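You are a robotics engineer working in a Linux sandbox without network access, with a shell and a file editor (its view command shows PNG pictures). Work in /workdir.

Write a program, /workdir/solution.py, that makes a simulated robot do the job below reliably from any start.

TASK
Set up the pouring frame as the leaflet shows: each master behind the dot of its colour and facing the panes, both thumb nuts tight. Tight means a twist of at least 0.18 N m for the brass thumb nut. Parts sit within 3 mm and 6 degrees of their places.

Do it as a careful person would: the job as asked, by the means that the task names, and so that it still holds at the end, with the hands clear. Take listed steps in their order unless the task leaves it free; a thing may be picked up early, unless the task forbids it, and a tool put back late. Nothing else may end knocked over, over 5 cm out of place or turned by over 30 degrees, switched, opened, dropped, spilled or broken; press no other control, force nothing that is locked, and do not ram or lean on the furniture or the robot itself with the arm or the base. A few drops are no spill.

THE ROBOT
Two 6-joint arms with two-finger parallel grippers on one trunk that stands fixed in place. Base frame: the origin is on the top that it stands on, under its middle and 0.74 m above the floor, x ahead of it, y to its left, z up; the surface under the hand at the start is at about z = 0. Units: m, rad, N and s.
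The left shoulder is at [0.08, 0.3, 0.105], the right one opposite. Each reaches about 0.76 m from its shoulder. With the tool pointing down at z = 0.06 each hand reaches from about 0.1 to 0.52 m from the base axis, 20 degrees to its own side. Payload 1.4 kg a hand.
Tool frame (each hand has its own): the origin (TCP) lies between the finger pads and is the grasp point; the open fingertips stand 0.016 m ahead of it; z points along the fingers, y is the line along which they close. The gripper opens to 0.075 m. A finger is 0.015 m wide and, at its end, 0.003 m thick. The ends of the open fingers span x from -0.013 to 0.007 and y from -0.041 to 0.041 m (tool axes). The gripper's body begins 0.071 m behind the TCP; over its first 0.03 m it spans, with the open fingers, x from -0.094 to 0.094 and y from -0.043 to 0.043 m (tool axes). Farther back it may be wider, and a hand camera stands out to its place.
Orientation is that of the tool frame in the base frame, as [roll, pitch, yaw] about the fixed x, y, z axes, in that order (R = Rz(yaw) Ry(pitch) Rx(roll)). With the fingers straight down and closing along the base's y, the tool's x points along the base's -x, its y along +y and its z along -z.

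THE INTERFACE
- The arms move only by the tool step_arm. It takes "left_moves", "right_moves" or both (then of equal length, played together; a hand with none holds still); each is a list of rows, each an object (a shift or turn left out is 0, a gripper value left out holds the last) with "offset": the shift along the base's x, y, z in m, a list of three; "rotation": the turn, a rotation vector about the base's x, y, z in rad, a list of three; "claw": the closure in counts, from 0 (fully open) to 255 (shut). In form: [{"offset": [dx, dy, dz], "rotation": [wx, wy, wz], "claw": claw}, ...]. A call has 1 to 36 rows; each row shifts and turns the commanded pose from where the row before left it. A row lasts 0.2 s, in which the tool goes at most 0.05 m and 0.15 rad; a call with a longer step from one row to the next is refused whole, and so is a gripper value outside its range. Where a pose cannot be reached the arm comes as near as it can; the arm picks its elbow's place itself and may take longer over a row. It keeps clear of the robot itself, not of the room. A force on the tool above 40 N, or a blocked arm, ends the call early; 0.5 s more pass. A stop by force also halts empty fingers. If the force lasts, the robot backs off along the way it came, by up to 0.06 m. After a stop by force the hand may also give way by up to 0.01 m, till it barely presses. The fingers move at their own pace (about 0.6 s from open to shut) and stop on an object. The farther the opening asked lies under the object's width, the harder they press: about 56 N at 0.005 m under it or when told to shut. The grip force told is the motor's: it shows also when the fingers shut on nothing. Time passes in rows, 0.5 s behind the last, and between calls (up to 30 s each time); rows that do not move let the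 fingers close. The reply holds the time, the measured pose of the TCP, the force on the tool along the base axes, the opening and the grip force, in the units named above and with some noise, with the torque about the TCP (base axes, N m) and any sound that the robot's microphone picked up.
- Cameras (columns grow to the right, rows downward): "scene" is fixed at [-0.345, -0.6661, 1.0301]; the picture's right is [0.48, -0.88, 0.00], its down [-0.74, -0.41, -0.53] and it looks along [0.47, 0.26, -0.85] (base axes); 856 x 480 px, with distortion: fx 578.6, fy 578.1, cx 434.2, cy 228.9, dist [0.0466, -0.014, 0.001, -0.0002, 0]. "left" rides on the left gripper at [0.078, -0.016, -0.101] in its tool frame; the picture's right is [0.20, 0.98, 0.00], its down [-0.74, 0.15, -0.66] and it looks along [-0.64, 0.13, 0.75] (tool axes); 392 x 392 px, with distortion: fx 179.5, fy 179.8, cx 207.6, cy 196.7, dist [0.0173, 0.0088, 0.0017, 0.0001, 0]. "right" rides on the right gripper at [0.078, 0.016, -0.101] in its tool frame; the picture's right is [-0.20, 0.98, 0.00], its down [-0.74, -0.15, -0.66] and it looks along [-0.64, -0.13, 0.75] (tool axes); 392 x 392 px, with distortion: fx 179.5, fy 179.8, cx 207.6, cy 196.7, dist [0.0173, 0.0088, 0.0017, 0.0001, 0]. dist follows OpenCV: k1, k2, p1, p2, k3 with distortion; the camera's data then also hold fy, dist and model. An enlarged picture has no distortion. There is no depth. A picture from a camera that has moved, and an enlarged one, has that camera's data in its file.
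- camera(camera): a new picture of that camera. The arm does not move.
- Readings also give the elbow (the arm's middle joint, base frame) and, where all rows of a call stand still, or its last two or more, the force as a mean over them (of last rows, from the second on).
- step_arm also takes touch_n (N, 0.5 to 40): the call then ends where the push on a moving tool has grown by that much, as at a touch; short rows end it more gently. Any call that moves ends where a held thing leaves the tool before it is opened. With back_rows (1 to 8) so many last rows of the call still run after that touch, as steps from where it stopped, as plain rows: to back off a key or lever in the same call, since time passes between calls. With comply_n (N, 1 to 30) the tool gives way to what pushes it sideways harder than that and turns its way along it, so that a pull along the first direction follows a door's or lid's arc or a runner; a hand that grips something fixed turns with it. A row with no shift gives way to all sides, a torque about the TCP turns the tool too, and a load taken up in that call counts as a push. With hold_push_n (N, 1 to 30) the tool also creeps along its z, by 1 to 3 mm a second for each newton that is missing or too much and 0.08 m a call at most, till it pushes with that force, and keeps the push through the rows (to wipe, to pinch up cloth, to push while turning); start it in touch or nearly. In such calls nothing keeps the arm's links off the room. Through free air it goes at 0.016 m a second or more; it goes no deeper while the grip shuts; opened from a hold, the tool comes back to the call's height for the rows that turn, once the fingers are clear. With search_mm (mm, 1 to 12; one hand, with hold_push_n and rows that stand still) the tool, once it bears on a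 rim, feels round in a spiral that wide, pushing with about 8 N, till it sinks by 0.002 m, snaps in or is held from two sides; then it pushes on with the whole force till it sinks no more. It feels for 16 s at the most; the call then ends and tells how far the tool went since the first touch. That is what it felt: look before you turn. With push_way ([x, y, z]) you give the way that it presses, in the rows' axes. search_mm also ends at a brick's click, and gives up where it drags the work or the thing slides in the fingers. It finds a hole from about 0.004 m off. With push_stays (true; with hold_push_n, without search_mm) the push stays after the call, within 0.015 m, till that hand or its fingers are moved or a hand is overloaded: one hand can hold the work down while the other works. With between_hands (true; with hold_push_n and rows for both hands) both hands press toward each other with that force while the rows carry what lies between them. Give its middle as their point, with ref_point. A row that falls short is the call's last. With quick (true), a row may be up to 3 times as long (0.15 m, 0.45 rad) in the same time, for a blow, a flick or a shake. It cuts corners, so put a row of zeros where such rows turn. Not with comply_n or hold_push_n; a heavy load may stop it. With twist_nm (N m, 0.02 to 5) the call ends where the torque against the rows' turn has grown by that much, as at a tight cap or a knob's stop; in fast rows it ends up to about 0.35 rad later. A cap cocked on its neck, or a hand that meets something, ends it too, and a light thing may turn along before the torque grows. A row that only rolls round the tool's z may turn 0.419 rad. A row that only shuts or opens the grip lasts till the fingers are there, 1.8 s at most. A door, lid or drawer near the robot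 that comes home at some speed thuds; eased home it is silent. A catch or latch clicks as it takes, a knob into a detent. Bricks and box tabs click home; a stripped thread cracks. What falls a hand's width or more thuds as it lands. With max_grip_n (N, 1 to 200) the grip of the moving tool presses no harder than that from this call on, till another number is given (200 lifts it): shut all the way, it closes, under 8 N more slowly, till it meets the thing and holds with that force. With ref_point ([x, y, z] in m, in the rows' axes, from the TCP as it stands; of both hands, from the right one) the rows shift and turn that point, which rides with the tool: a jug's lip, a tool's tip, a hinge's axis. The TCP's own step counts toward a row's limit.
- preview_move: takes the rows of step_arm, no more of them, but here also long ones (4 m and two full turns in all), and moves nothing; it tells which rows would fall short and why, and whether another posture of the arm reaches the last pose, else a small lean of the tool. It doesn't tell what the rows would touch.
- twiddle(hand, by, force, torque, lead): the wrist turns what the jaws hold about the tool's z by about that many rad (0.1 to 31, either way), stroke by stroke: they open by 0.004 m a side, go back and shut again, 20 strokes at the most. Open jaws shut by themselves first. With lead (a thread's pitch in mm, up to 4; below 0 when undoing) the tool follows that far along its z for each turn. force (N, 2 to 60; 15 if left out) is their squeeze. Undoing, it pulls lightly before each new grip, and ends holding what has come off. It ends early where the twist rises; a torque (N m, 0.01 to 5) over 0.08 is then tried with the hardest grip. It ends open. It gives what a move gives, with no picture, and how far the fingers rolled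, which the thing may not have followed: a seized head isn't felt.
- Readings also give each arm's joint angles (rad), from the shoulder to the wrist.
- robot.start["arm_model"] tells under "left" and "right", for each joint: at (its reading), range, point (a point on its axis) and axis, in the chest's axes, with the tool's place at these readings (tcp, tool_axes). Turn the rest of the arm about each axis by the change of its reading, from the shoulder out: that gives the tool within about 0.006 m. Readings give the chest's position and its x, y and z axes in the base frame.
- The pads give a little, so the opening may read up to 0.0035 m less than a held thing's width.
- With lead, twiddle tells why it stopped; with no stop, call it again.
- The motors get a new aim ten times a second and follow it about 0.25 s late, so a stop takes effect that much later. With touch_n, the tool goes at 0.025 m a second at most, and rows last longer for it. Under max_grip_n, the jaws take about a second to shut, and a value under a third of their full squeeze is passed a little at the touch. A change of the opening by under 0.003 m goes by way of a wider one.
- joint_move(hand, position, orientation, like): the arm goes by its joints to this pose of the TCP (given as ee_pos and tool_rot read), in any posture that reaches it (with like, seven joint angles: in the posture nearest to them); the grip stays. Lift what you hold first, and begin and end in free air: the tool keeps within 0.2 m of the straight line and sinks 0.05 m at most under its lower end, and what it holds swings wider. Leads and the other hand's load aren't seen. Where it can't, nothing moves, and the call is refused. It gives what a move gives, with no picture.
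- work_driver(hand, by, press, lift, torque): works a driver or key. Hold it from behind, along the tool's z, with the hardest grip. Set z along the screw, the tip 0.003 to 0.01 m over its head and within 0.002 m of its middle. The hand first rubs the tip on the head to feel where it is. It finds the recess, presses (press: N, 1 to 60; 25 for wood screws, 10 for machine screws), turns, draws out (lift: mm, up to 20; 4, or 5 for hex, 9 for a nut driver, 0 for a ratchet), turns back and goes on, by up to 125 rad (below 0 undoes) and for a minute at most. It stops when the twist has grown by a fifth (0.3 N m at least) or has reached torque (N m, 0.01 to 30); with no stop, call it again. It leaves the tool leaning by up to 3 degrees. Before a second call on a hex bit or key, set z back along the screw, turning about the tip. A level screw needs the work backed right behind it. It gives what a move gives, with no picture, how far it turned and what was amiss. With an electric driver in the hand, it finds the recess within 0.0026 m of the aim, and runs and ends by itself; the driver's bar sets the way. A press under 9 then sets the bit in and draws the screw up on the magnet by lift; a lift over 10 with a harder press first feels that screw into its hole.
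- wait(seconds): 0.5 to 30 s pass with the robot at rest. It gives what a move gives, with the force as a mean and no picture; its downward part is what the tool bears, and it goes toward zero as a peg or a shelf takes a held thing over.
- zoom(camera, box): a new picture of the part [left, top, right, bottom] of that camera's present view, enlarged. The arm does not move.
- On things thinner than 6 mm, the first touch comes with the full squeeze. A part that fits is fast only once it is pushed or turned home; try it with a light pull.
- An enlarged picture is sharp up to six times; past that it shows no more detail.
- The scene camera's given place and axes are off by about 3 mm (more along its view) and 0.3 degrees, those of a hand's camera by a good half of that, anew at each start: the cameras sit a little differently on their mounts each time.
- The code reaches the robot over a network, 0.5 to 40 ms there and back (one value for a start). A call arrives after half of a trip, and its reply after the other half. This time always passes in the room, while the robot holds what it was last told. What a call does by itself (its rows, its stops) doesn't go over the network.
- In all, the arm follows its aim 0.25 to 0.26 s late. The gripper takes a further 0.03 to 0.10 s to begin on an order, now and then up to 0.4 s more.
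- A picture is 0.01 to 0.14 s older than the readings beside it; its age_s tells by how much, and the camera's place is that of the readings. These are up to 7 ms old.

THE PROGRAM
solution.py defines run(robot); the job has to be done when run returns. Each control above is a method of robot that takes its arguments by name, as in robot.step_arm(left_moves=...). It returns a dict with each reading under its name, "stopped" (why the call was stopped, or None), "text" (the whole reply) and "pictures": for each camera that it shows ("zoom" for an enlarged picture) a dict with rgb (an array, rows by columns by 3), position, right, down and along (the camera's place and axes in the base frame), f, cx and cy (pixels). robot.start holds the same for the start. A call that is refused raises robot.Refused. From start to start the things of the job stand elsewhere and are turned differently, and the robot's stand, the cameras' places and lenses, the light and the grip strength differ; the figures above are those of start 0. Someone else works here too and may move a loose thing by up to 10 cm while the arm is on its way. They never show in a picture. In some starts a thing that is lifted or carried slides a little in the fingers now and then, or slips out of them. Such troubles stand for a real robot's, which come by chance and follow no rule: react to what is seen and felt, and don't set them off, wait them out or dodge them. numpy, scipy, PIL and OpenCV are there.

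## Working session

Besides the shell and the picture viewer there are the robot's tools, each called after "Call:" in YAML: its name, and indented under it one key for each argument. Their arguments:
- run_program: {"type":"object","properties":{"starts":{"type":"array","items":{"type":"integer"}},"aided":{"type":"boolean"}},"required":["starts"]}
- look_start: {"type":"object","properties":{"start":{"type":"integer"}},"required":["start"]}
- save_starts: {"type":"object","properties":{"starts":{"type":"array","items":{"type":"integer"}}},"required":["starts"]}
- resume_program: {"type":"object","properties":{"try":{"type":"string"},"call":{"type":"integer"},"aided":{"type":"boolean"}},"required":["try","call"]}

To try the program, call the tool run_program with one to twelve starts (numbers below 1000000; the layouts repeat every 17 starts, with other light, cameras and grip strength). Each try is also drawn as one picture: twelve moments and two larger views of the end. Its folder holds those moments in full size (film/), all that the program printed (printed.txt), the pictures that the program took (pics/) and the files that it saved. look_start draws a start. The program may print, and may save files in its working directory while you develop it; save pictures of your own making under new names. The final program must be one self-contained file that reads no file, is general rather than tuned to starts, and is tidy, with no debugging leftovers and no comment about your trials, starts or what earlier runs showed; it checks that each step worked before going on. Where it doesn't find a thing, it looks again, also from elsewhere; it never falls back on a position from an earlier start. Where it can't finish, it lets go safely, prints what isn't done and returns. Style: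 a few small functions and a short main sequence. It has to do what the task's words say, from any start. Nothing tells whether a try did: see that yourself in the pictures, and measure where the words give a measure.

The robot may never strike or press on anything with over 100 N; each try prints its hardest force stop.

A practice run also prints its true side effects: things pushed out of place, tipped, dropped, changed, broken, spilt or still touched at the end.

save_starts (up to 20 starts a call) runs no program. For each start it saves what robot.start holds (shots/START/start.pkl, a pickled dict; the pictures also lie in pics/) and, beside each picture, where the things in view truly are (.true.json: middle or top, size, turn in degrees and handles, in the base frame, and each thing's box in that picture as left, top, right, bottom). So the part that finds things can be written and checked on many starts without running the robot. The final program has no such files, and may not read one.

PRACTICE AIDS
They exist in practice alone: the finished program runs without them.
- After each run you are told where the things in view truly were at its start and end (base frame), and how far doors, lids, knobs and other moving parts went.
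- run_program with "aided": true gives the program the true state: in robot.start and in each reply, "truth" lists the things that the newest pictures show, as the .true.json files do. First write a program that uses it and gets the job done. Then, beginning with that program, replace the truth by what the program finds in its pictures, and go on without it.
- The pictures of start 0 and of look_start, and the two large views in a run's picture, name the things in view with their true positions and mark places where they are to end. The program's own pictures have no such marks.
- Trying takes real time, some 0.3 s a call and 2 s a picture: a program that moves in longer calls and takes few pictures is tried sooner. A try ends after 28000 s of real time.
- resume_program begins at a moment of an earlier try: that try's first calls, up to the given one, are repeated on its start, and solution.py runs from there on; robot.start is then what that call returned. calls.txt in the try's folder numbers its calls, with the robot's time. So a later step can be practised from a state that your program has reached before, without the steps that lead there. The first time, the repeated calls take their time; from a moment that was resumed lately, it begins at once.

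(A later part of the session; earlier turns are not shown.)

```bash
cd /workdir && cat dev/c_shapes.py dev/d_kin.py dev/e_arm.py
```

```text
CELLS, WALLS, GROOVES, STUDS = (75, 25, -25, -75), (50, 0, -50), (14.4, -14.4), (109, -109)
DOTS, DECK, PILLAR_TOP, PLATE_TOP, THREAD_TOP, STUD_TOP = -31, 16, 86, 96, 101.5, 112
MASTER_HOLES, DIVIDER_SLOTS, PANE_SLOTS = (66, 22, -22, -66), (-55, 0, 55), (-20.8, 20.8)


def frame_shape():
    loops = [ring(7, DECK, DOTS, y) for y in CELLS] + [ring(5.35, DECK, 0, y) for y in CELLS]
    loops += [rect(13.4, 4.4, DECK, 0, y) for y in WALLS]
    half = [(21.7, 118.9), (21.7, 97.2), (18.2, 97.2), (18.2, 105.4), (10.6, 105.4), (10.6, 97.2)]
    lines, covers = [], []
    for s in (1, -1):
        loops += [outline([(x, s * y) for x, y in half + [(-x, y) for x, y in half[::-1]]], 85.8),
                  ring(2, STUD_TOP, 0, s * 109, 12)]
        lines += [box([x], [s * y], (18, 85)) for x in (-21.8, 21.8) for y in (97.1, 119)]
        covers += [box((-21.7, 21.7), (s * 97.2, s * 118.9), (DECK, 85.8)), lathe([(3, 86), (3, 111.5)], 0, s * 109, 8)]
    return Shape([box((-41.7, 41.7), (-127.8, 127.8), (0, 15.7))], loops, lines, covers)


def master_shapes():
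    stem = lathe([(1.5, 0), (2, 0.6), (2, 18)], n=8)
    band = [np.vstack([slab(disc(11.1, 28.7), 4.4), slab(disc(11.55, 28.7), 2.4)]), stem]
    rim, bore = disc(11.8, 28.7), disc(8.9, 28.7)
    thick, inner = (np.interp(p[:, 1], (17.4, 28.7, 40), (2.3, 2.1, 5)) for p in (rim, bore))
    signet = [np.vstack([slab(rim, thick), box((-4.2, 4.2), (-5.2, 5.2), [41.2])]), stem]
    stone = [slab(disc(11.1, 28.7), 2), lathe([(2.8, 39.3), (5.15, 45.5), (3.8, 47)], n=8), stem]
    a = np.linspace(-1.4, 2.3, 12)
    lobes = [np.r_[np.c_[6.4 + 6.5 * np.sin(a), 32.3 + 6.5 * np.cos(a)], [(1.1, 18)]] * (s, 1) for s in (1, -1)]
    return {"gold": Shape(band, [face(disc(9.8, 28.7), x) for x in (-4.4, 4.4)]),
            "silver": Shape(signet, [face(bore, inner), face(bore, -inner)]),
            "copper": Shape(stone, [face(disc(9.75, 28.7), x) for x in (-2, 2)]),
            "teal": Shape([stem], lines=[face(lobe, x) for lobe in lobes for x in (-2.95, 2.95)],
                          covers=[slab(np.r_[lobe, [(0, 18)]], 2.95) for lobe in lobes])}


FRAME, MASTERS = frame_shape(), master_shapes()
FORMER = Shape([lathe([(3.3, 0), (4, 0.7), (4, 7)]), lathe([(7.95, 6.9), (7.95, 15.9), (4.85, 22)])], [ring(3.53, 22)])
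NUT = Shape([lathe([(8, 0), (8, 6)]), lathe([(12.9, 5.9), (12.9, 14.9), (12.15, 16)])], [ring(3.3, 16), ring(12.15, 16)])
DIVIDER = Shape([box((-2.75, 2.75), (-11.8, 11.8), (0.2, 79.8))])
PANE = Shape([box((-1.8, 1.8), (-102.8, 102.8), (0.2, 69.8))], clear=True)
PLATE = Shape([box((-21.7, 21.7), (-118.7, 118.7), (0.2, 9.75))],
              [rect(10, 17, 10, 0, y) for y in CELLS] + [ring(3.45, 10, 0, y) for y in STUDS], clear=True,
              covers=[box(xs, ys, (0.2, 9.75)) for xs, ys in [((s * 10, s * 21.7), (-92, 92)) for s in (1, -1)]
                      + [((-21.7, 21.7), ys) for ys in ((-118.7, -92), (-58, -42), (-8, 8), (42, 58), (92, 118.7))]])
MASTER_BOARD = Shape([box((-45.9, 45.9), (-90, 90), (0, 13.9))],
                     [ring(r, 14, x, y) for y in MASTER_HOLES for x, r in ((-24.2, 4.6), (24.2, 3.2))])
DIVIDER_BOARD = Shape([box((-84.9, 84.9), (-27.85, 27.85), (0, 14.9))])
PANE_BOARD = Shape([box((-36.85, 36.85), (-110.9, 110.9), (0, 14.9))])
BOARDS = {"master board": MASTER_BOARD, "divider board": DIVIDER_BOARD, "pane board": PANE_BOARD}

FINGER = Shape(covers=[np.vstack([box((x, 6.2), (0, t), [z]) for x, t, z in rows]) for rows in (
    [(-5.5, 2.6, 15.5), (-29.3, 7.4, -12.1), (-38.4, 11.8, -22.6)],
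    [(-38.4, 11.8, -22.6), (-64, 20, -41), (-93, 25, -51), (-93, 28, -62)])])
FINGER_EDGE = np.array([(6.15, 52.71, -30.84), (6.19, 44.89, -12.12), (6.24, 40.06, 14.46), (6.24, 37.5, 14.46),
                        (-6.44, 37.5, 14.18), (-38.41, 38.88, -22.59)]) * MM
OPEN_FINGERS = Shape(lines=[FINGER_EDGE, FINGER_EDGE * [1, -1, 1]])


# ---------------------------------------------------------------- how each kind of part is handled

PINCH = shift(z=11 * MM)


def grips(width, floor, closing="y", lean=30, places=(0,), cost=0.0):
    """Ways to hold a part across its width, the fingertips down to floor: (tool pose on the part, width, cost)."""
    ways = []
    for a, along in itertools.product(np.arange(-lean, lean + 1, 7.5) * DEG, places):
        spot = shift(along * MM, 0, (floor + 4.5 * np.cos(a) + 6 * abs(np.sin(a))) * MM)
        tool = flat(0, 0, np.pi / 2 if closing == "x" else 0) @ spot @ pose(turn([0, np.pi + a, 0])) @ inv(PINCH)
        ways.append((tool, width * MM, cost + a ** 2 + (along / 50) ** 2))
    return ways


def fallen_grips(kind, T, floors):
    """Ways to hold a part that has fallen over: across its waist, with a corner of the pads where it lies low."""
    waist, across = act(T, kind.waist), unit(np.cross(UP, T[:3, 2]))
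    girth = kind.shape.skin[np.abs((kind.shape.skin - kind.waist)[:, 2]) < 4 * MM]
    width, heading = np.ptp(act(T, girth) @ across), np.arctan2(-across[0], across[1])
    for floor, yaw, a in itertools.product(floors, (heading, heading + np.pi), np.arange(-45, 38, 7.5) * DEG):
        lack = max(0, 1 - (waist[2] - floor - 0.8 * MM) / ((4.5 * np.cos(a) + 6 * abs(np.sin(a))) * MM))
        pad = PINCH @ shift(-6 * MM * np.sign(a) * lack, 0, 4.5 * MM * lack)
        if lack < 0.85:
            yield inv(T) @ flat(*waist[:2], yaw, waist[2]) @ pose(turn([0, np.pi + a, 0])) @ inv(pad), width, 6 * lack


class Kind:
    """sink: how far it goes into its place; turns: in how many ways it can be turned there; rests: the tilts at which
    it can lie on the table; waist: where along its axis it is taken when it has fallen over."""

    def __init__(self, shape, sink, turns, ways, rests=(), waist=0.0):
        self.shape, self.sink, self.grips, self.rests, self.waist = shape, sink * MM, ways, rests, UP * waist * MM
        self.turns = np.array([flat(0, 0, 2 * np.pi * k / turns) for k in range(turns)])
        self.round, small = turns > 2, shape.points.max() < 0.05
        # A round part can be taken a little askew: it comes straight between the pads.
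        sways = swung(np.eye(4), self.waist, (1, 0, 0), (0, -15, 15) if self.round else (0,))
        self.approaches = np.vstack([self.turns @ sway for sway in sways])
        self.play = (spread((1.5, 1.5, 5), 0.7) if self.round else spread((3, 3, 5), 0.5) if small
                     else spread((0.7, 1.5, 0.4), (0.5, 1, 0.5)))
        self.slack = spread((0.7, 0.15, 0.5), (0.2, 0.4, 0.2)) if shape is PANE else spread((0.7, 2, 0.5), (1.5, 0.4, 1.5))


KINDS = {
    "former": Kind(FORMER, 7, 24, grips(16, 9.3, lean=45), (0, 90, 50), 16),
    "gold": Kind(MASTERS["gold"], 9, 2, grips(9, 27, "x", 45) + grips(23, 23, cost=1), (90,), 28.7),
    "silver": Kind(MASTERS["silver"], 9, 2, grips(11, 28, "x", 45) + grips(23, 23, cost=1), (90,), 28.7),
    "copper": Kind(MASTERS["copper"], 9, 2, grips(10, 35, "x", 45, cost=1) + grips(22, 23), (85,), 28.7),
    "teal": Kind(MASTERS["teal"], 9, 2, grips(6, 25, "x", 45) + grips(26, 27, cost=1), (90,), 32.3),
    "divider": Kind(DIVIDER, 10, 2, grips(6, 62, "x", 45) + grips(24, 64, lean=45, cost=8), (90,), 70),
    "pane": Kind(PANE, 70, 2, grips(4, 57, "x", 45, (-75, -68, -32, -25, -18, 18, 25, 32, 68, 75))),
    "plate": Kind(PLATE, 26, 2, grips(44, 1.8, "x", places=(-25, 0, 25)), (0,)),
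    "nut": Kind(NUT, 10.5, 24, grips(26, 4), (0, 90, 50), 11),
}
COUNTS = {"former": 4, "divider": 3, "pane": 2, "nut": 2}


# ---------------------------------------------------------------- the arm's geometry, from its own base

BASES = {"left": np.array([0.06, 0.3, 0.0]), "right": np.array([0.06, -0.3, 0.0])}
UPPER_ARM, FOREARM, CRANK, WRIST, SHOULDER_OUT, SHOULDER_UP = 0.264, 0.2522, 0.2405, 0.074, 0.02, 0.105
PALM_TO_TCP = np.array([0.044, 0.0, 0.1661])
LOWEST = np.array([-2.583, -1.536, CRANK + 0.25, -1.536, -1.535, -2.059])
HIGHEST = np.array([2.583, 2.059, 3.054, 1.536, 1.535, 2.059])
MASSES = np.array([1.3, 1.0, 0.45, 0.35, 0.7])


def forward(q):
    """For joint angles (..., 6): the tool's pose, the places of four joints from the shoulder on, and their axes."""
    a = np.moveaxis(np.asarray(q, float), -1, 0)[..., None]
    out = np.concatenate([np.cos(a[0]), np.sin(a[0]), 0 * a[0]], -1)
    across = np.cross(UP, out)
    upper, fore, last = (np.sin(b) * out + np.cos(b) * UP for b in (a[1], a[1] + a[2] - CRANK, a[1] + a[2] + a[3]))
    places = np.cumsum([SHOULDER_OUT * out + SHOULDER_UP * UP, UPPER_ARM * upper, FOREARM * fore, WRIST * last], 0)
    normal = np.cross(across, last)
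    z = np.cos(a[4]) * last - np.sin(a[4]) * across
    x = np.cos(a[5]) * normal + np.sin(a[5]) * np.cross(z, normal)
    R = np.stack([x, np.cross(z, x), z], -1)
    return pose(R, places[3] + R @ PALM_TO_TCP), places, (across, across, across, normal)


def inverse(T):
    """Joint angles for tool poses; a pose out of reach gives a straight elbow."""
    R = T[..., :3, :3]
    palm = T[..., :3, 3] - R @ PALM_TO_TCP
    yaw = np.arctan2(palm[..., 1], palm[..., 0])
    c, s = np.cos(yaw)[..., None], np.sin(yaw)[..., None]
    out, across, up = c * R[..., 0, :] + s * R[..., 1, :], c * R[..., 1, :] - s * R[..., 0, :], R[..., 2, :]
    pitch = np.arctan2(out[..., 2], up[..., 2]) % (2 * np.pi)
    normal = np.cos(pitch)[..., None] * out - np.sin(pitch)[..., None] * up
    r = np.hypot(palm[..., 0], palm[..., 1]) - WRIST * np.sin(pitch) - SHOULDER_OUT
    h = palm[..., 2] - WRIST * np.cos(pitch) - SHOULDER_UP
    bend = np.arccos(np.clip((r * r + h * h - UPPER_ARM ** 2 - FOREARM ** 2) / (2 * UPPER_ARM * FOREARM), -1, 1))
    lift = np.arctan2(r, h) - np.arctan2(FOREARM * np.sin(bend), UPPER_ARM + FOREARM * np.cos(bend))
    return np.stack([yaw, lift, bend + CRANK, pitch - lift - bend - CRANK, -np.arcsin(np.clip(across[..., 2], -1, 1)),
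                     np.arctan2(-normal[..., 1], normal[..., 0])], -1)


def leeway(q):
    """How far the joints are from their nearest limit."""
    return np.minimum(q - LOWEST, HIGHEST - q).min(-1)


def gravity_torques(q):
    T, places, axes = forward(q)
    centres = [*(places[:-1] + places[1:]) / 2, places[3], T[..., :3, 3] + T[..., :3, :3] @ (-0.039, 0, -0.096)]
    levers = [sum(m * (c - place) for m, c in zip(MASSES[k:], centres[k:])) for k, place in enumerate(places)]
    return np.stack([9.81 * (np.cross(UP, lever) * axis).sum(-1) for lever, axis in zip(levers, axes)], -1)


class Calibration:
    """Where the tool truly is at given readings: joint offsets, flex under gravity, and a tilt and shift of the base."""

    USUAL = np.r_[np.zeros(6), np.array([0.05, 0.05, 0.3, 0.8, 0, -0.5]) * DEG, np.zeros(9)]
    SIZES = np.r_[np.array([3, 1, 1.5, 3, 2, 2, 0.03, 0.1, 0.2, 0.4, 0.3, 0.5]) * DEG, np.array([20, 20, 8]) * MM,
                  np.full(3, 0.2 * DEG), np.full(3, 0.5 * MM)]

    def __init__(self, base):
        self.base, self.sightings = base, []
        self.adopt(np.zeros(len(self.SIZES)))

    def adopt(self, x):
        self.x, e = x, self.USUAL + x * self.SIZES
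        self.offsets, self.flex = e[:6], e[6:10]
        self.stand, self.hand = pose(turn([*e[10:12], 0]), self.base + e[12:15]), nudge(np.eye(4), e[15:])

    def bend(self, q):
        return self.offsets + (self.flex * gravity_torques(q)) @ np.eye(6)[1:5]

    def tool(self, q):
        return self.stand @ forward(q + self.bend(q))[0] @ self.hand

    def joints(self, T):
        q = inverse(inv(self.stand) @ T @ inv(self.hand))
        return q - self.bend(q - self.bend(q))

    def learn(self, q, T, doubt):
        """Takes in that the tool was seen at T, with that covariance, while the joints read q."""
        self.sightings.append((q, T, np.linalg.cholesky(inv(doubt + spread(0.15, 0.7))).T))
        self.refit()

    def refit(self):
        qs, Ts, weights = (np.array(column) for column in zip(*self.sightings))

        def misses(x):
            self.adopt(x)
            return np.r_[(weights @ offset(Ts, self.tool(qs))[..., None]).ravel(), x]

        self.adopt(least_squares(misses, self.x, loss="soft_l1", f_scale=2, max_nfev=8).x)


# ---------------------------------------------------------------- cameras and arms

MOUNTS = {"left": pose(turn([-0.59938, -0.48795, 1.30454]), (0.07772, -0.016, -0.10148)),
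          "right": pose(turn([-0.51501, -0.63291, 1.69051]), (0.07733, 0.01608, -0.1011))}
FULLY_OPEN = 0.075


class Camera:
    """The fixed camera."""

    doubt = spread(0.3, 3)

    def __init__(self, robot, name):
        self.robot, self.name, self.wide = robot, name, View(robot.start["pictures"][name])

    @property
    def pose(self):
        return self.wide.T

    @property
    def eye(self):
        return self.pose

    def screens(self):
        return []

    def view(self, points=None, margin=0.0):
        """A new picture, enlarged round the points (base frame); None where they are out of sight."""
        size = np.array(self.wide.rgb.shape[1::-1])
        low, high = np.zeros(2), size
        if points is not None:
            points = act(inv(self.eye), points)
            uv, scale = self.wide.pixels(points), self.wide.f / np.median(norm(points, axis=1))
            low, high = np.maximum(uv.min(0) - margin * scale, 0), np.minimum(uv.max(0) + margin * scale, size)
            if (high - low).min() < 4:
                return None
            half = np.minimum(np.maximum(high - low, size * max(1 / 6, scale * MM / 4)), size) / 2
            middle = np.clip((low + high) / 2, half, size - half)
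            low, high = middle - half, middle + half
        reply = self.robot.zoom(camera=self.name, box=[int(round(v)) for v in (*low, *high)])
        return View(reply["pictures"]["zoom"])


class Arm(Camera):
    """One arm with its hand camera. Its pose is the tool's true pose, as far as that is known."""

    known = sure = True

    def __init__(self, robot, name):
        super().__init__(robot, name)
        self.truth, self.mount, self.load, self.mishaps = Calibration(BASES[name]), MOUNTS[name], None, []
        self.note(robot.start)
        self.aim, self.fell_short = self.read, False

    @property
    def pose(self):
        return self.truth.tool(self.q)

    @property
    def eye(self):
        return self.pose @ self.mount

    @property
    def doubt(self):
        count = len(self.truth.sightings)
        return spread(4, 15) if count == 0 else spread(1.5, 8) if count < 4 else spread(0.4, 3)

    def screens(self):
        return [(FINGER, self.pose @ np.diag([1, s, 1, 1]) @ shift(y=self.width / 2)) for s in (1, -1)]

    def note(self, reply):
        turned = Rotation.from_euler("xyz", reply[self.name + "_tool_rot"]).as_matrix()
        self.read = pose(turned, reply[self.name + "_ee_pos"] - BASES[self.name])
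        self.q, self.width, self.reply = inverse(self.read), reply[self.name + "_gripper_width"], reply

    def send(self, rows, **options):
        """Plays the rows; False where a call ended early."""
        for k in range(0, len(rows), 36):
            try:
                self.note(self.robot.step_arm(**{self.name + "_moves": rows[k:k + 36]}, **options))
            except self.robot.Refused as refusal:
                self.aim = self.read
                raise Trouble("a move was refused (%s)" % refusal)
            self.fell_short = any("out of reach" in key for key in self.reply)
            if self.reply["stopped"] or self.fell_short:
                self.aim = self.read
                break
        if self.load and (self.width < 1.5 * MM or "left the tool" in (self.reply["stopped"] or "")):
            part, self.load = self.load, None
            part.lose()
            raise Trouble("the %s slipped out of the fingers" % part.name)
        return not (self.reply["stopped"] or self.fell_short)

    def follow(self, path, pace=0.04, trust=1.0, **options):
        """Goes through the joint angles, in straight lines; trust is the share of the last miss to make up for."""
        poses = [nudge(self.aim, trust * offset(self.aim, self.read)), *forward(np.atleast_2d(path))[0]]
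        steps = offset(np.array(poses[:-1]), np.array(poses[1:]))
        lengths = np.maximum(norm(steps[:, :3], axis=1) / (2.6 * pace), norm(steps[:, 3:], axis=1) / pace) + 1e-6
        ends = np.r_[0, np.cumsum(lengths)]
        t = np.linspace(0, 1, int(ends[-1] * 1.25) + 2)
        marks = np.interp(t - 0.25 * np.sin(2 * np.pi * t) / (2 * np.pi), ends / ends[-1], np.arange(len(ends)))
        legs = np.minimum(marks.astype(int), len(steps) - 1)
        stops = [nudge(poses[k], (m - k) * steps[k]) for m, k in zip(marks, legs)]
        self.aim = stops[-1]
        return self.send([{"offset": (B - A)[:3, 3].tolist(), "rotation": turn_vector(B[:3, :3] @ A[:3, :3].T).tolist()}
                          for A, B in zip(stops, stops[1:])], **options)

    def glide(self, T, pace=0.02, trust=0.6, **options):
        return self.follow(self.truth.joints(T), pace, trust, **options)

    def settle(self, T, tolerance=1 * MM):
        """Goes straight to T and corrects until the tool is there."""
        first = 0.6 if norm(offset(self.aim, self.read)[3:]) < 3 * MM else 1.0
        for trust in (first, 0.7, 0.6, 0.5, 0.5, 0.4, 0.4, 0.4, 0.3, 0.3):
            self.glide(T, trust=trust)
            miss = offset(T, self.pose)
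            if norm(miss[3:]) < tolerance and norm(miss[:3]) < tolerance * 8:
                break
        return norm(miss[3:]) < tolerance + 2 * MM

    def set_jaws(self, width):
        self.send([{"claw": int(round(255 * np.clip(1 - width / FULLY_OPEN, 0, 1)))}])

    def shut_on(self, width):
        """Shuts the fingers; tells whether they hold something of that width."""
        self.set_jaws(0)
        return max(width - 5 * MM, 1.5 * MM) < self.width < width + 3 * MM
```

```bash
cd /workdir && cat dev/f_sight.py dev/g_plan.py
```

```text
# ---------------------------------------------------------------- looking

SURE, LIKELY, SEEN = 0.8, 0.68, 0.55


class Thing:
    """Its seat is its last measured pose on its holder (a thing, an arm, or None for the table), its anchor the
    seat that it should have, met how well it matched when it was found, and near where it was lost from view."""

    def __init__(self, name, shape):
        self.name, self.shape, self.met = name, shape, 0.0
        self.holder = self.seat = self.anchor = self.near = None

    @property
    def known(self):
        return self.seat is not None and (self.holder is None or self.holder.known)

    @property
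    def sure(self):
        return self.holder.sure if self.holder else self.met >= SURE

    @property
    def ground(self):
        return np.eye(4) if self.holder is None else self.holder.pose

    @property
    def pose(self):
        return self.ground @ self.seat

    def put(self, seat, holder=None):
        self.holder, self.seat, self.anchor = holder, seat, seat

    def seen_at(self, T):
        self.seat = inv(self.ground) @ T

    def mistrust(self):
        self.near, self.met = act(self.pose, self.shape.middle) * (1, 1, 0), 0.0

    def lose(self):
        self.mistrust()
        self.put(None)


class Part(Thing):
    """home: its place on a board, if it has one; haunts: the places into which it may have slid when it is lost."""

    def __init__(self, name):
        super().__init__(name, KINDS[name].shape)
        self.kind, self.home, self.haunts, self.slack, self.tight = KINDS[name], None, [], None, False

    @property
    def fallen(self):
        return self.holder is None and tilt_of(self.seat) > 20 * DEG

    @property
    def approaches(self):
        return np.eye(4)[None] if self.fallen else self.kind.approaches

    def lodge(self, seat, board):
        self.home = Place(board, seat, 11 * MM)
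        self.put(seat, board)


class Place(Thing):
    """A seat for a part; sink is how far the part goes in there."""

    def __init__(self, holder, seat, sink):
        super().__init__("place", None)
        self.put(seat, holder)
        self.sink = sink


def seen_from(A, B, doubt):
    """A covariance of the pose A as one of the pose B, where both are one body."""
    J = adjoint(inv(B) @ A)
    return J @ doubt @ J.T


def lying_doubt(shape, T, degrees, millimetres):
    """Covariance of a pose on the table, from the doubts in roll, tilt and heading and in the place of its middle."""
    degrees = (0.7, 0.7, degrees) if tilt_of(T) < 20 * DEG else (1, 1.5 * degrees, 2 * degrees)
    return seen_from(pose(turn(UP * yaw_of(T)), act(T, shape.middle)), T, spread(degrees, (millimetres, millimetres, 1.2)))


def match(camera, shape, guesses, doubt, reach=0.0, screens=(), views=None):
    """Fits a shape near the best of the guessed poses in a new picture: (pose, information, share of its edges met)."""
    eye = camera.eye
    views = [v for v in views or [camera.view(act(guesses[0], shape.points), reach + 4 * MM)] if v]
    if not views:
        return guesses[0], np.zeros((6, 6)), 0.0
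    for view in views:
        view.screens = [(s, inv(eye) @ T, 1 * MM) for s, T in camera.screens() + list(screens)]
    starts = [inv(eye) @ guess for guess in guesses]
    expected, C = slide_into_place(views[0], shape, starts, reach, doubt) if reach else starts[:1] * 2
    fits = [fit_edges(views, shape, C, expected, doubt)]
    if reach and 0.4 < fits[0][2] < 0.9:
        C = slide_into_place(views[0], shape, [fits[0][0]], 0.7 * reach, doubt)[1]
        fits.append(fit_edges(views, shape, C, expected, doubt))
    C, info, met = max(fits, key=lambda fit: fit[2])
    return eye @ C, info, met


def find_mount(arm, views):
    """Finds how the camera sits on the hand from the outline of the open fingers."""
    C, doubt = inv(MOUNTS[arm.name]), seen_from(MOUNTS[arm.name], np.eye(4), spread(0.15, 1.7))
    slid = slide_into_place(views[0], OPEN_FINGERS, [C], 5 * MM, doubt)[1]
    C, _, met = fit_edges(views, OPEN_FINGERS, slid, C, doubt)
    if met > 0.5:
        arm.mount = inv(C)


def is_sighted(room, arm, thing, again=False):
    """Measures the frame or a board from this hand. As they lie flat and stay put, that also teaches the arm its errors."""
    astray = spread((0, 0, 0.15), (1, 1, 0)) if thing is room.frame else spread((0, 0, 1.5), (7, 7, 0))
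    guess, doubt = thing.anchor, seen_from(arm.pose, thing.anchor, arm.doubt) + astray
    if again:
        guess, doubt = thing.pose, seen_from(arm.pose, thing.pose, spread(0.25, 1.2))
    sizes = np.sqrt(np.diag(doubt))
    swings = np.array((0,) if sizes[2] < DEG else (0, -0.75, 0.75, -1.5, 1.5)) * sizes[2] / DEG
    T, info, met = match(arm, thing.shape.joined(room.riders(thing)), swung(guess, guess[:3, 3], UP, swings),
                         doubt, 2.5 * sizes[3:].max(), room.screens(thing))
    if met > SEEN:
        C = inv(arm.eye) @ T
        tool = thing.anchor @ inv(C) @ inv(arm.mount)
        arm.truth.learn(arm.q, tool, seen_from(thing.anchor, tool, inv(info + inv(spread(20, 100))) + astray))
        thing.seen_at(arm.eye @ C)
    if met > SURE and thing is not room.frame:
        thing.anchor, thing.met = level(thing.pose), met
    return met > SEEN


def sight(room, arm, thing):
    if not is_sighted(room, arm, thing):
        thing.mistrust()
        raise Trouble("the %s is not where it was seen" % thing.name)


def is_seen(room, arm, part, reach):
    """Measures a part where it should be; False where it is not seen there."""
    if part.holder and not is_sighted(room, arm, part.holder):
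        return False
    guess, doubt = part.ground @ part.anchor, part.kind.play
    if part.holder:
        reach = 4 * MM * (part.name in MASTERS)
    else:
        doubt = lying_doubt(part.shape, guess, 3, reach / MM)
    T, _, met = match(arm, part.shape, [guess], doubt, reach, room.screens(part))
    if met > SEEN:
        part.seen_at(T)
        if part.holder is None:
            part.anchor = T if part.fallen else level(T, guess[2, 3])
    return met > SEEN


def locate(room, arm, part, again):
    """Measures a part that is to be picked. On a board, the board tells its place and the grip tells if it is there."""
    if part.holder:
        if not (again and is_sighted(room, arm, part.holder, again)):
            sight(room, arm, part.holder)
        part.seat = part.anchor
    elif not is_seen(room, arm, part, (5 if again else 20) * MM):
        part.lose()
        raise Trouble("the %s is not where it was seen" % part.name)


def locate_load(room, arm):
    """Measures how the part sits between the fingers; where it fits poorly, searches for how it has slid."""
    part = arm.load
    guess, pinch, screens = arm.pose @ part.anchor, arm.pose @ PINCH, room.screens(part)
    views = [arm.view(act(guess, part.shape.points), 8 * MM)]
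    T, _, met = match(arm, part.shape, [guess], seen_from(pinch, guess, part.slack), 0, screens, views)
    if 0 < met < 0.75 and part.shape is not PANE:
        doubt = seen_from(pinch, guess, spread((0.7, 6, 0.5), (5, 0.4, 5)) + part.slack)
        swings = swung(guess, pinch[:3, 3], pinch[:3, 1], (0, -4, 4, -8, 8, -13, 13))
        slid, _, better = match(arm, part.shape, swings, doubt, 10 * MM, screens, views)
        if better > max(met + 0.12, SURE):
            T, met, part.anchor = slid, better, inv(arm.pose) @ slid
    if met > 0.45:
        part.seen_at(T)


def in_plane(pinch, A, B):
    """The slide between the pads that comes nearest to taking a part from the pose A to the pose B."""
    return nudge(PINCH, offset(pinch, B @ inv(A) @ pinch) * (0, 1, 0, 1, 0, 1)) @ inv(PINCH)


def height_error(room, arm, part):
    """How far a part on the frame is seen above where it should be."""
    guess = part.ground @ part.anchor
    T, _, met = match(arm, part.shape, [guess], spread(1, (0.5, 0.5, 3)), 6 * MM, room.screens(part))
    return (T - guess)[2, 3] if met > 0.5 else np.inf


# ---------------------------------------------------------------- keeping clear, choosing grips and routes

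def padded(points, pad):
    return np.c_[points, np.broadcast_to(pad, len(points))]


def hand_points():
    """Points on one finger and on the rest of the hand, each with the room it needs."""
    finger = np.vstack([FINGER.blocks[0].skin(4 * MM), FINGER.blocks[1].skin(11 * MM)])
    body = [box((-94, 6), (-43, 43), (-62, -90)), np.r_[box([6], (-25, 25), (-78, -90)), box([94], (-28, 28), (-94, -120))]]
    return (padded(finger, np.clip(-0.06 * finger[:, 2], 0, None)),
            np.vstack([padded(Block(b).skin(16 * MM), 7 * MM) for b in body]
                      + [padded(box([-44], [0], (-110, -140)), 42 * MM)]))


FINGER_POINTS, BODY_POINTS = hand_points()
TABLE = box((-900, 900), (-1500, 1500), (-900, 0))
POLE = [box((-200, 65), (-75, 75), (0, 80)), box((-200, 30), (-110, 110), (80, 200)),
        box((-300, -20), (-200, 200), (200, 600))]
ARM_BASE, LINK = box((-55, 55), (-55, 55), (0, 140)), box((-75, 75), (-75, 75), (-20, 320))
HAND = box((-100, 100), (-50, 50), (-220, 16))
PARKED = {"left": np.array([1.9, -0.3, 1.8, 1.2, 0, 0]), "right": np.array([-1.9, -0.3, 1.8, 1.2, 0, 0])}
CARRYING = np.array([(-0.1, 1.45, 1.2), (-0.4, 1.6, 1.3), (0.0, 1.2, 1.2), (-0.6, 1.6, 1.35)])


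def box_gaps(points, pads, boxes):
    """For sets of points (N, P, 3): the least distance from each set to each box (pose, corners), up to 4 cm."""
    gaps = np.full((len(points), len(boxes)), 0.04)
    low, high = (points - pads[:, None]).min(1), (points + pads[:, None]).max(1)
    points = np.moveaxis(points, 2, 0).astype(np.float32)
    for k, (T, corners) in enumerate(boxes):
        extent = act(T, corners)
        near = ((low < extent.max(0) + 0.04) & (high > extent.min(0) - 0.04)).all(1)
        if near.any():
            B = inv(T @ shift(*(corners.min(0) + corners.max(0)) / 2)).astype(np.float32)
            out = np.abs(np.tensordot(B[:3, :3], points[:, near], 1) + B[:3, 3, None, None])
            out -= np.ptp(corners, axis=0)[:, None, None] / 2
            gaps[near, k] = np.minimum((out.max(0) - pads).min(1), 0.04)
    return gaps


def arm_boxes(arm):
    """An arm's links and hand as boxes: it stays where it is while it holds something, and else it is parked."""
    q = arm.q if arm.load else PARKED[arm.name]
    links = [pose(turn(UP * q[0]) @ turn([0, pitch, 0]), place) for pitch, place in zip((q[1], q[1] + q[2] - CRANK), forward(q)[1])]
    return [(arm.truth.stand @ T, LINK) for T in links] + [(arm.truth.tool(q), HAND)]


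class Room:
    """The things found so far, and what else the arms must keep clear of."""

    def __init__(self, robot):
        self.scene, self.arms = Camera(robot, "scene"), [Arm(robot, name) for name in BASES]
        self.frame = Thing("frame", FRAME)
        self.things = [self.frame] + [Thing(name, shape) for name, shape in BOARDS.items()]
        self.things += [Part(name) for name in KINDS for _ in range(COUNTS.get(name, 1))]
        for name, slots, z in (("divider", DIVIDER_SLOTS, 4), ("pane", PANE_SLOTS, 5)):
            for part, x in zip(self.named(name), slots):
                part.lodge(shift(x * MM, 0, z * MM), self.named(name + " board")[0])
        for name, y in zip(MASTERS, MASTER_HOLES):
            self.named(name)[0].lodge(shift(24.2 * MM, y * MM, 5 * MM), self.named("master board")[0])
        self.back, self.dots, self.green = 0.44, [], 0.0

    def named(self, name):
        return [t for t in self.things if t.name == name]

    def others(self, *left_out):
        return [t for t in self.things if t.known and t not in left_out]

    def is_free(self, place):
        return not any(t.holder is place.holder and norm((t.anchor - place.seat)[:3, 3]) < 3 * MM for t in self.others())

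    def slabs_under(self, point, margin):
        """Those of the frame, the boards and the loose plate that lie at that place."""
        return [t for t in self.others() if t.name in SLAB_TINTS and t.holder is None
                and (np.abs(act(inv(t.pose), point))[:2] < t.shape.points.max(0)[:2] + margin).all()]

    def floors(self, point):
        """The heights on which something may lie at that place."""
        return [0.0] + [t.shape.solids[0].points[:, 2].max() for t in self.slabs_under(point, 8 * MM)]

    def riders(self, thing):
        """The dividers or panes that stand in a board; they count to its outline."""
        return [t for t in self.things if t.holder is thing and thing.name == t.name + " board"]

    def screens(self, thing, T=None):
        """The shapes and poses of the known things that may hide this one, were it at T."""
        return [(t.shape, T @ t.seat if t.holder is thing and T is not None else t.pose)
                for t in self.others(thing, *self.riders(thing)) if t.sure or t.holder is thing]

    def other_arm(self, arm):
        return self.arms[1 - self.arms.index(arm)]

    def nearest_arm(self, point):
        return min(self.arms, key=lambda arm: norm(point - BASES[arm.name]))

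    def gaps(self, arm, q, width, load=None, left_out=None):
        """For joint angles (N, 6): the arm's distances to all things, and how far it reaches behind the work."""
        jaws = [(FINGER_POINTS + (0, width / 2, 0, 0)) * (1, s, 1, 1) for s in (1, -1)]
        cloud = np.vstack(jaws + [BODY_POINTS] + ([] if load is None else [padded(act(load.seat, load.shape.skin), 0)]))
        joints = act(arm.truth.stand, forward(q)[1])
        points = np.concatenate([act(arm.truth.tool(q), cloud[:, :3]), np.swapaxes(joints[1:], 0, 1)], 1)
        pads = np.r_[cloud[:, 3], 0.055, 0.05, 0.045]
        boxes = [(np.eye(4), corners) for corners in [TABLE] + POLE] + [(a.truth.stand, ARM_BASE) for a in self.arms]
        boxes += arm_boxes(self.other_arm(arm))
        boxes += [(t.pose, corners) for t in self.others(arm.load, left_out) for corners in t.shape.boxes]
        upper, hand = (joints[1] - joints[0])[:, None], points[:, :-3:7] - joints[0][:, None]
        along = np.clip((hand * upper).sum(2, keepdims=True) / UPPER_ARM ** 2, 0, 1)
        own = (norm(hand - along * upper, axis=2) - pads[:-3:7]).min(1) - 0.045
        behind = (points[..., 0] + pads - 0.25 * points[..., 2]).max(1) - self.back
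        return np.c_[box_gaps(points, pads, boxes), own], behind

    def costs(self, arm, poses, rise, width, part, margin=2 * MM):
        """How awkward it is to stand at each tool pose and to rise from there; infinite where the margin is lacking."""
        q = arm.truth.joints(poses.reshape(-1, 4, 4))
        spare = np.minimum(leeway(q), leeway(arm.truth.joints(shift(z=rise) @ poses.reshape(-1, 4, 4)))) - 0.05
        cost, ok = np.full(len(q), np.inf), spare > 20 * margin - 0.04
        if ok.any():
            gaps, behind = self.gaps(arm, q[ok], width, left_out=part)
            low = act(arm.truth.tool(q[ok]), BODY_POINTS[:, :3])[..., 2].min(1)
            cost[ok] = (np.where(gaps > margin - 1.7 * MM, 8 * np.exp(-gaps / (2.5 * MM)), np.inf).sum(1)
                        + 3 * np.exp(-spare[ok] / 0.07) + np.logaddexp(0, behind / (8 * MM))
                        + np.logaddexp(0, (0.05 - low) / (10 * MM)))
        for mishap in arm.mishaps:
            cost += 8 * np.exp(-norm((q - mishap) * (3, 3, 3, 2, 2, 0.7), axis=1) ** 2)
        return cost.reshape(poses.shape[:-2])

    def clear_above(self, arm, T, least, width):
        """Joint angles straight above T, at least that high, where the hand and its load are well clear."""
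        heights = least + np.arange(12) * 0.01
        q = arm.truth.joints(shift(z=heights) @ T)
        gaps = self.gaps(arm, q, width, arm.load)[0].min(1)
        merit = np.minimum(gaps, 0.025) - 0.05 * heights
        return q[np.where(np.minimum.accumulate(leeway(q)) > 0.05, merit, -1 - heights).argmax()]

    def way(self, arm, corners):
        """A way through these joint angles: (its cost, its corners, its points, their distances to all things)."""
        path = np.vstack([np.linspace(a, b, int(norm((b - a) * (2, 2, 2, 1, 1, 1)) / 0.07) + 2)[1:]
                          for a, b in zip(corners, corners[1:])])
        gaps, behind = self.gaps(arm, path, arm.width, arm.load)
        risk = 10 * np.exp(-gaps.min(1) / (5 * MM)) + 0.3 * np.logaddexp(0, behind / (8 * MM))
        return risk.sum() + 0.02 * len(path), corners, path, gaps.min(1)

    def route(self, arm, goal):
        """A clear way to the goal, lifted towards a carrying posture as needed, and the pace for each of its points."""
        ends, rng = np.array([arm.q, goal]), np.random.default_rng(0)
        best = self.way(arm, ends[[0, 0, 1, 1]])
        for share, posture in itertools.product((0.3, 0.6, 1), CARRYING) if best[3].min() < 0.03 else ():
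            lifted = ends + share * (np.c_[ends[:, 0], [posture] * 2, (0, 0), ends[:, 5]] - ends)
            best = min(best, self.way(arm, [arm.q, *lifted, goal]), key=lambda way: way[0])
        for _ in range(60):
            if best[3].min() > min(0.02, best[3][0] - 2 * MM, best[3][-1] - 2 * MM):
                break
            varied = np.clip(best[1][1:3] + rng.normal(0, 0.2, (2, 6)) * (rng.random((2, 6)) < 0.4), LOWEST + 0.1, HIGHEST - 0.1)
            best = min(best, self.way(arm, [arm.q, *varied, goal]), key=lambda way: way[0])
        if best[3].min() < min(0, best[3][0] - 1 * MM, best[3][-1] - 1 * MM):
            raise Trouble("no clear way for the %s arm" % arm.name)
        return best[2], np.clip(best[3], 0.008, 0.04)
```

```bash
cd /workdir && cat dev/h_hands.py dev/k_main.py
```

```text
# ---------------------------------------------------------------- picking and placing

RAISED = np.array([0, -0.1, 1.45, 1.2, 0, 0])
JAW_ROOM, LET_GO = 14 * MM, 8 * MM
HOPS = [(0, 0), (0, 0), (0, 2), (0, -2), (1.3, 0), (-1.3, 0), (0, 4), (0, -4)]


def wake(arm):
    """Lifts the hand away from the table and parks it; on the way, measures how its camera sits."""
    arm.glide(shift(z=0.03) @ arm.pose)
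    views = []
    for goal in (RAISED, PARKED[arm.name]):
        arm.follow(np.linspace(arm.q, goal, 30)[1:])
        views.append(arm.view(act(arm.pose, OPEN_FINGERS.points), 8 * MM))
    find_mount(arm, views)


def move(room, arm, goal):
    """Goes through free air to the joint angles."""
    for _ in range(3):
        if arm.follow(*room.route(arm, goal)):
            return
        if arm.reply["stopped"] and not arm.fell_short:
            break
        if norm(offset(arm.read, forward(goal)[0])[3:]) < 0.02:
            return
    raise Trouble("the %s arm was stopped on its way" % arm.name)


def park(room, arms):
    for arm in arms:
        if np.abs(arm.q - PARKED[arm.name]).max() > 0.15:
            move(room, arm, PARKED[arm.name])


def travel(room, arm, goal):
    park(room, [room.other_arm(arm)])
    move(room, arm, goal)


def turn_costs(room, arm, part, T, turns, tools, rise, width, margin):
    """What each turn of each tool pose on a part at T costs; one that is askew costs more."""
    return room.costs(arm, T @ turns[:, None] @ tools, rise, width, part, margin) + 100 * (1 - turns[:, 2, 2:3])


def grip_costs(room, part, T, turns, ways, rise, spare):
    """For each arm and each grip of a part at T, what its best turn costs."""
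    tools, widths, own = (np.array(column) for column in zip(*ways))
    costs = np.zeros((len(room.arms), len(tools)))
    for (k, arm), width in itertools.product(enumerate(room.arms), set(widths)):
        alike = widths == width
        costs[k, alike] = turn_costs(room, arm, part, T, turns, tools[alike], rise, width + spare, 2 * MM).min(0)
    return costs + own / 2


def take_costs(room, part, T, turns, ways):
    return grip_costs(room, part, T, turns, ways, 0.025, JAW_ROOM)


def give_costs(room, part, place, ways):
    return grip_costs(room, part, place.pose, part.kind.turns, ways, place.sink + 0.008, LET_GO)


def best_turn(room, arm, part, T, turns, tool, rise, width):
    costs = turn_costs(room, arm, part, T, turns, tool, rise, width, 0.0)
    if np.isinf(costs.min()):
        raise Trouble("there is no room for the hand at the %s" % part.name)
    return turns[costs.argmin()]


def pick(room, arm, part, grip):
    held, width, _ = grip
    opening = width + JAW_ROOM
    tool = best_turn(room, arm, part, part.pose, part.approaches, held, 0.025, opening) @ held
    over = act(part.pose, part.shape.points)[:, 2].max() - act(part.pose @ tool, (0, 0, 16 * MM))[2] + 8 * MM
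    arm.set_jaws(opening)
    travel(room, arm, room.clear_above(arm, part.pose @ tool, over + 0.025, opening))
    for again in (False, True):
        locate(room, arm, part, again)
        arm.settle(shift(z=over) @ part.pose @ tool)
    part.haunts = [Place(part.holder, part.anchor, 11 * MM if part.holder else 0.0)]
    arrived = arm.settle(shift(z=-1 * MM * part.fallen) @ part.pose @ tool)
    slide = in_plane(arm.pose @ PINCH, arm.pose @ inv(tool), part.pose)
    if not (arrived and arm.shut_on(width)):
        let_go(arm, opening)
        part.lose()
        raise Trouble("the fingers missed the %s" % part.name)
    arm.load, part.slack = part, part.kind.slack + spread(2, 0.5) * part.fallen
    part.put(slide @ inv(held), arm)
    arm.glide(shift(z=16 * MM) @ arm.pose, pace=0.006)
    arm.follow(room.clear_above(arm, arm.pose, 0.01, arm.width), pace=0.02)
    locate_load(room, arm)


def lower(arm, goal, enough):
    """Pushes the load gently down to its goal, wriggling and rocking where it catches; False if it does not get there."""
    held = inv(arm.load.seat)
    wriggle, left = 0, (arm.pose - goal @ held)[2, 3]
    while wriggle < 4:
        before, lead = left, shift(z=max(left - (9 + wriggle) * MM, -4 * MM)) @ goal
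        circle = [nudge(lead, wriggle * np.array([np.cos(a) * DEG * 0.8, 0, 0, np.cos(a) * 1.5 * MM, np.sin(a) * 1.5 * MM, 0]))
                  for a in np.arange(9 if wriggle else 0) * np.pi / 4]
        arm.follow(arm.truth.joints(np.array(circle + [lead]) @ held), pace=0.003, trust=0.0)
        left = (arm.pose - goal @ held)[2, 3]
        if left < enough and before - left < 2 * MM:
            return norm((arm.load.pose - goal)[:2, 3]) < 4 * MM
        wriggle = 0 if before - left > 5 * MM or left < 1.5 * MM else wriggle + 1
    return False


def put_in(room, arm, place):
    """Takes the load to the place and seats it; where it catches on the rim, tries a little to the side."""
    part = arm.load
    turned = best_turn(room, arm, part, place.pose, part.kind.turns, inv(part.seat), place.sink + 0.008, arm.width + LET_GO)
    travel(room, arm, room.clear_above(arm, place.pose @ turned @ inv(part.seat), place.sink + 0.02, arm.width))
    part.haunts = [part.haunts[0], place]
    for x, y in HOPS:
        aim = turned @ shift(x * MM, y * MM)
        if part.shape is PANE:
            watch_load(room, arm, place.holder)
        for height in (9 * MM, 3 * MM + 0.03 * place.sink):
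            if place.holder:
                sight(room, arm, place.holder)
            locate_load(room, arm)
            arm.settle(shift(z=place.sink + height) @ place.pose @ aim @ inv(part.seat), 0.7 * MM)
        if lower(arm, place.pose @ aim, min(0.5 * place.sink, 6 * MM) if place.holder else 5 * MM):
            part.put(place.seat @ turned, place.holder)
            part.haunts, part.met = [], SURE
            return let_go(arm, arm.width + 2 * MM + LET_GO)
        arm.glide(shift(z=1.15 * place.sink + 10 * MM) @ place.pose @ aim @ inv(part.seat), pace=0.006, trust=0.0)
    raise Trouble("the %s does not go in" % part.name)


def let_go(arm, opening):
    arm.load = None
    arm.set_jaws(opening)
    arm.glide(shift(z=30 * MM) @ arm.pose, pace=0.008, trust=0.0)


# ---------------------------------------------------------------- turning the nuts

TWIST, PROOF_TWIST = 0.22, 0.28


def widest_stroke(room, nut):
    """The arm and the tool poses on the nut that make the best clockwise stroke."""
    strokes, turns = [], nut.kind.turns[::-1]
    for arm, (tool, width, cost) in itertools.product(room.arms, nut.kind.grips):
        costs = room.costs(arm, nut.pose @ turns @ tool, 0.02, width + JAW_ROOM, nut)
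        for first, count in itertools.product(range(len(turns)), range(4, 14)):
            steps = np.arange(first, first + count) % len(turns)
            strokes.append((count / (1 + 0.3 * costs[steps].max() + 3 * cost), arm, turns[steps] @ tool))
    merit, arm, tools = max(strokes, key=lambda stroke: stroke[0])
    if merit == 0:
        raise Trouble("there is no room to turn the nut")
    return arm, tools


def stroke(arm, nut, tools, pace, twist):
    """Grips, turns under a light push, opens and swings back; gives how far it turned if the twist ended it, else None."""
    arm.settle(nut.pose @ tools[0], 1.5 * MM)
    if not arm.shut_on(nut.kind.grips[0][1]):
        let_go(arm, nut.kind.grips[0][1] + JAW_ROOM)
        raise Trouble("the fingers missed the nut")
    arm.follow(arm.truth.joints(shift(z=-4 * MM) @ nut.pose @ tools[1:]), pace, trust=0.0, twist_nm=twist)
    resisted = "torque" in (arm.reply["stopped"] or "")
    angles = norm(offset(nut.pose @ tools, arm.pose)[:, :3], axis=1)
    arm.set_jaws(nut.kind.grips[0][1] + JAW_ROOM)
    arm.follow(arm.truth.joints(nut.pose @ tools[angles.argmin()::-1]), trust=0.0)
    return angles[0] if resisted else None


def tighten(room, nut):
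    """Turns the nut down till a slow stroke meets the proof twist almost at once, and the nut is seen on the plate."""
    nut.put(shift(0, nut.anchor[1, 3], (PLATE_TOP + 1.5) * MM), room.frame)
    arm, tools = widest_stroke(room, nut)
    arm.set_jaws(nut.kind.grips[0][1] + JAW_ROOM)
    travel(room, arm, room.clear_above(arm, nut.pose @ tools[0], 0.035, arm.width))
    sight(room, arm, room.frame)
    arm.settle(shift(z=20 * MM) @ nut.pose @ tools[0])
    ended = None
    for _ in range(400 // len(tools)):
        proving = ended is not None
        sight(room, arm, room.frame)
        ended = stroke(arm, nut, tools, *((0.012, PROOF_TWIST) if proving else (0.04, TWIST)))
        if proving and ended is not None and ended < 30 * DEG:
            nut.tight = height_error(room, arm, nut) < 1 * MM
            break
    let_go(arm, arm.width)
    if not nut.tight:
        raise Trouble("the nut does not come tight on the plate")


# ---------------------------------------------------------------- the job

ATTEMPTS = 6


def stop_overs(room, part):
    """Places to set a part down between two grips: empty places on its board, or else bare spots of the table."""
    if part.home:
        homes = [t.home for t in room.things if isinstance(t, Part) and t.home and t.home.holder is part.home.holder]
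        return [home for home in homes if room.is_free(home)]
    arm = room.nearest_arm(part.pose[:3, 3])
    travel(room, arm, lookouts(room, arm, MIDDLE)[0])
    view, reach = arm.view(), int((part.shape.points.max() + 0.02) / CELL)
    table = from_above(view, arm.eye, table_tints(view, arm.eye), [TABLE_TINT], 0)
    bare = cv2.erode(cv2.medianBlur(table.astype(np.float32), 3), np.ones((2 * reach + 1,) * 2)) > 0.4
    spots = sorted(GROUND[::8, ::8][bare[::8, ::8]], key=lambda spot: norm(spot - MIDDLE))
    return [Place(None, flat(*spot[:2], 0 if part.kind.round else yaw_of(room.frame.pose)), 0.0) for spot in spots[:120]]


def detours(room, part, ways, takes, places):
    """The stop-overs from which the part can go on to one of the places, each with the costs of the grips to it."""
    kind = part.kind
    onward = np.min([give_costs(room, part, place, kind.grips) for place in places], 0)
    for stop in stop_overs(room, part):
        costs = takes + give_costs(room, part, stop, ways)
        if np.isfinite(costs.min()):
            costs += (take_costs(room, part, stop.pose, kind.turns, kind.grips) + onward).min()
        if np.isfinite(costs.min()):
            yield costs, stop


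def next_move(room, parts, places):
    """Matches parts to places, a fallen part first, and gives the best move: (part, place, arm, grip)."""
    parts = [part for part in parts if part.fallen][:1] or parts
    first = parts[0]
    ways = list(fallen_grips(first.kind, first.pose, room.floors(first.pose[:3, 3]))) if first.fallen else first.kind.grips
    if not ways:
        raise Trouble("the %s lies too flat to be picked up" % first.name)
    takes = np.array([take_costs(room, part, part.pose, part.approaches, ways) for part in parts])
    gives = np.array([give_costs(room, first, place, ways) for place in places])
    least = np.minimum((takes[:, None] + gives[None]).min((2, 3)), 99)
    i, j = min(zip(*linear_sum_assignment(least)), key=lambda pair: least[pair])
    costs, place = takes[i] + gives[j], places[j]
    if np.isinf(costs.min()):
        i = takes.min((1, 2)).argmin()
        options = list(itertools.islice(detours(room, parts[i], ways, takes[i], places), 20))
        if not options:
            raise Trouble("no hand can bring the %s to its place" % first.name)
        costs, place = min(options, key=lambda option: option[0].min())
    a, g = np.unravel_index(costs.argmin(), costs.shape)
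    return parts[i], place, room.arms[a], ways[g]


def confirm(room, arm, part):
    """Checks that a part stands where it was put."""
    if not (is_seen(room, arm, part, 5 * MM) or is_seen_from_above(room, arm, part)):
        part.lose()
        raise Trouble("the %s is not where it was put" % part.name)


def fit_one(room, name, places):
    """Moves one part to a free place, or to a stop-over; a master that then leans is set anew."""
    places = [place for place in places if room.is_free(place)]
    parts = [part for part in room.named(name) if part.known and part.holder is not room.frame]
    if not places:
        return
    if not parts:
        raise Trouble("a %s is not found" % name)
    part, place, arm, grip = next_move(room, parts, places)
    for _ in range(3):
        pick(room, arm, part, grip)
        put_in(room, arm, place)
        confirm(room, arm, part)
        if name not in MASTERS or tilt_of(part.seat) < 4.5 * DEG:
            break
        part.anchor = part.seat


def empty_hands(room):
    """Lifts the hands clear, and takes what they still hold back to where it came from."""
    for arm in room.arms:
        arm.follow(room.clear_above(arm, arm.pose, 0.0, arm.width), pace=0.008, trust=0.0)
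        if arm.load:
            put_in(room, arm, arm.load.haunts[0])


def persist(room, step, *args):
    """Does a step; after a trouble, empties the hands, looks again for what is in doubt, and tries in another posture."""
    for attempt in range(ATTEMPTS):
        try:
            if attempt:
                empty_hands(room)
                look_again(room)
            step(room, *args)
            break
        except Trouble as trouble:
            if attempt == ATTEMPTS - 1:
                raise
            print("Trying again, as %s." % trouble)
            for arm in room.arms:
                arm.mishaps.append(arm.q)
    for arm in room.arms:
        arm.mishaps.clear()


def fit(room, name, seats):
    places = [Place(room.frame, seat, KINDS[name].sink) for seat in seats]
    for _ in range(4 * len(places)):
        persist(room, fit_one, name, places)
        if not any(room.is_free(place) for place in places):
            return
    raise Trouble("a %s is not in its place" % name)


def leaflet(room):
    """The steps of the job, in their order."""
    yield "the four formers", fit, "former", [shift(0, y * MM, 9 * MM) for y in CELLS]
    for colour, y in zip(room.dots, CELLS):
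        yield "the %s master" % colour, fit, colour, [shift(0, y * MM, 22 * MM)]
    yield "the three dividers", fit, "divider", [flat(0, y * MM, np.pi / 2, 6 * MM) for y in WALLS]
    yield "the two panes", fit, "pane", [shift(x * MM, 0, DECK * MM) for x in GROOVES]
    yield "the top plate", fit, "plate", [shift(z=PILLAR_TOP * MM)]
    yield "the two nuts", fit, "nut", [shift(0, y * MM, THREAD_TOP * MM) for y in STUDS]
    for nut in room.named("nut"):
        yield "tightening a nut", persist, tighten, nut


def set_down(room):
    """Lowers what a hand still holds until it rests, lets it go, and parks the arms."""
    for arm in room.arms:
        if arm.load:
            lower(arm, shift(z=-act(arm.load.pose, arm.load.shape.points)[:, 2].min()) @ arm.load.pose, 5 * MM)
            let_go(arm, arm.width + JAW_ROOM)
    park(room, room.arms)


def stand_clear(room):
    for step in (empty_hands, set_down):
        try:
            step(room)
        except Trouble as trouble:
            print("The hands could not be cleared as planned, as %s." % trouble)


def run(robot):
    room, task = Room(robot), "finding the parts"
    try:
        for arm in room.arms:
            wake(arm)
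        get_bearings(room)
        persist(room, survey)
        for task, step, *args in leaflet(room):
            step(room, *args)
        print("The pouring frame is set up.")
    except Trouble as trouble:
        print("Not done: %s and the steps after it, as %s." % (task, trouble))
    stand_clear(room)
```

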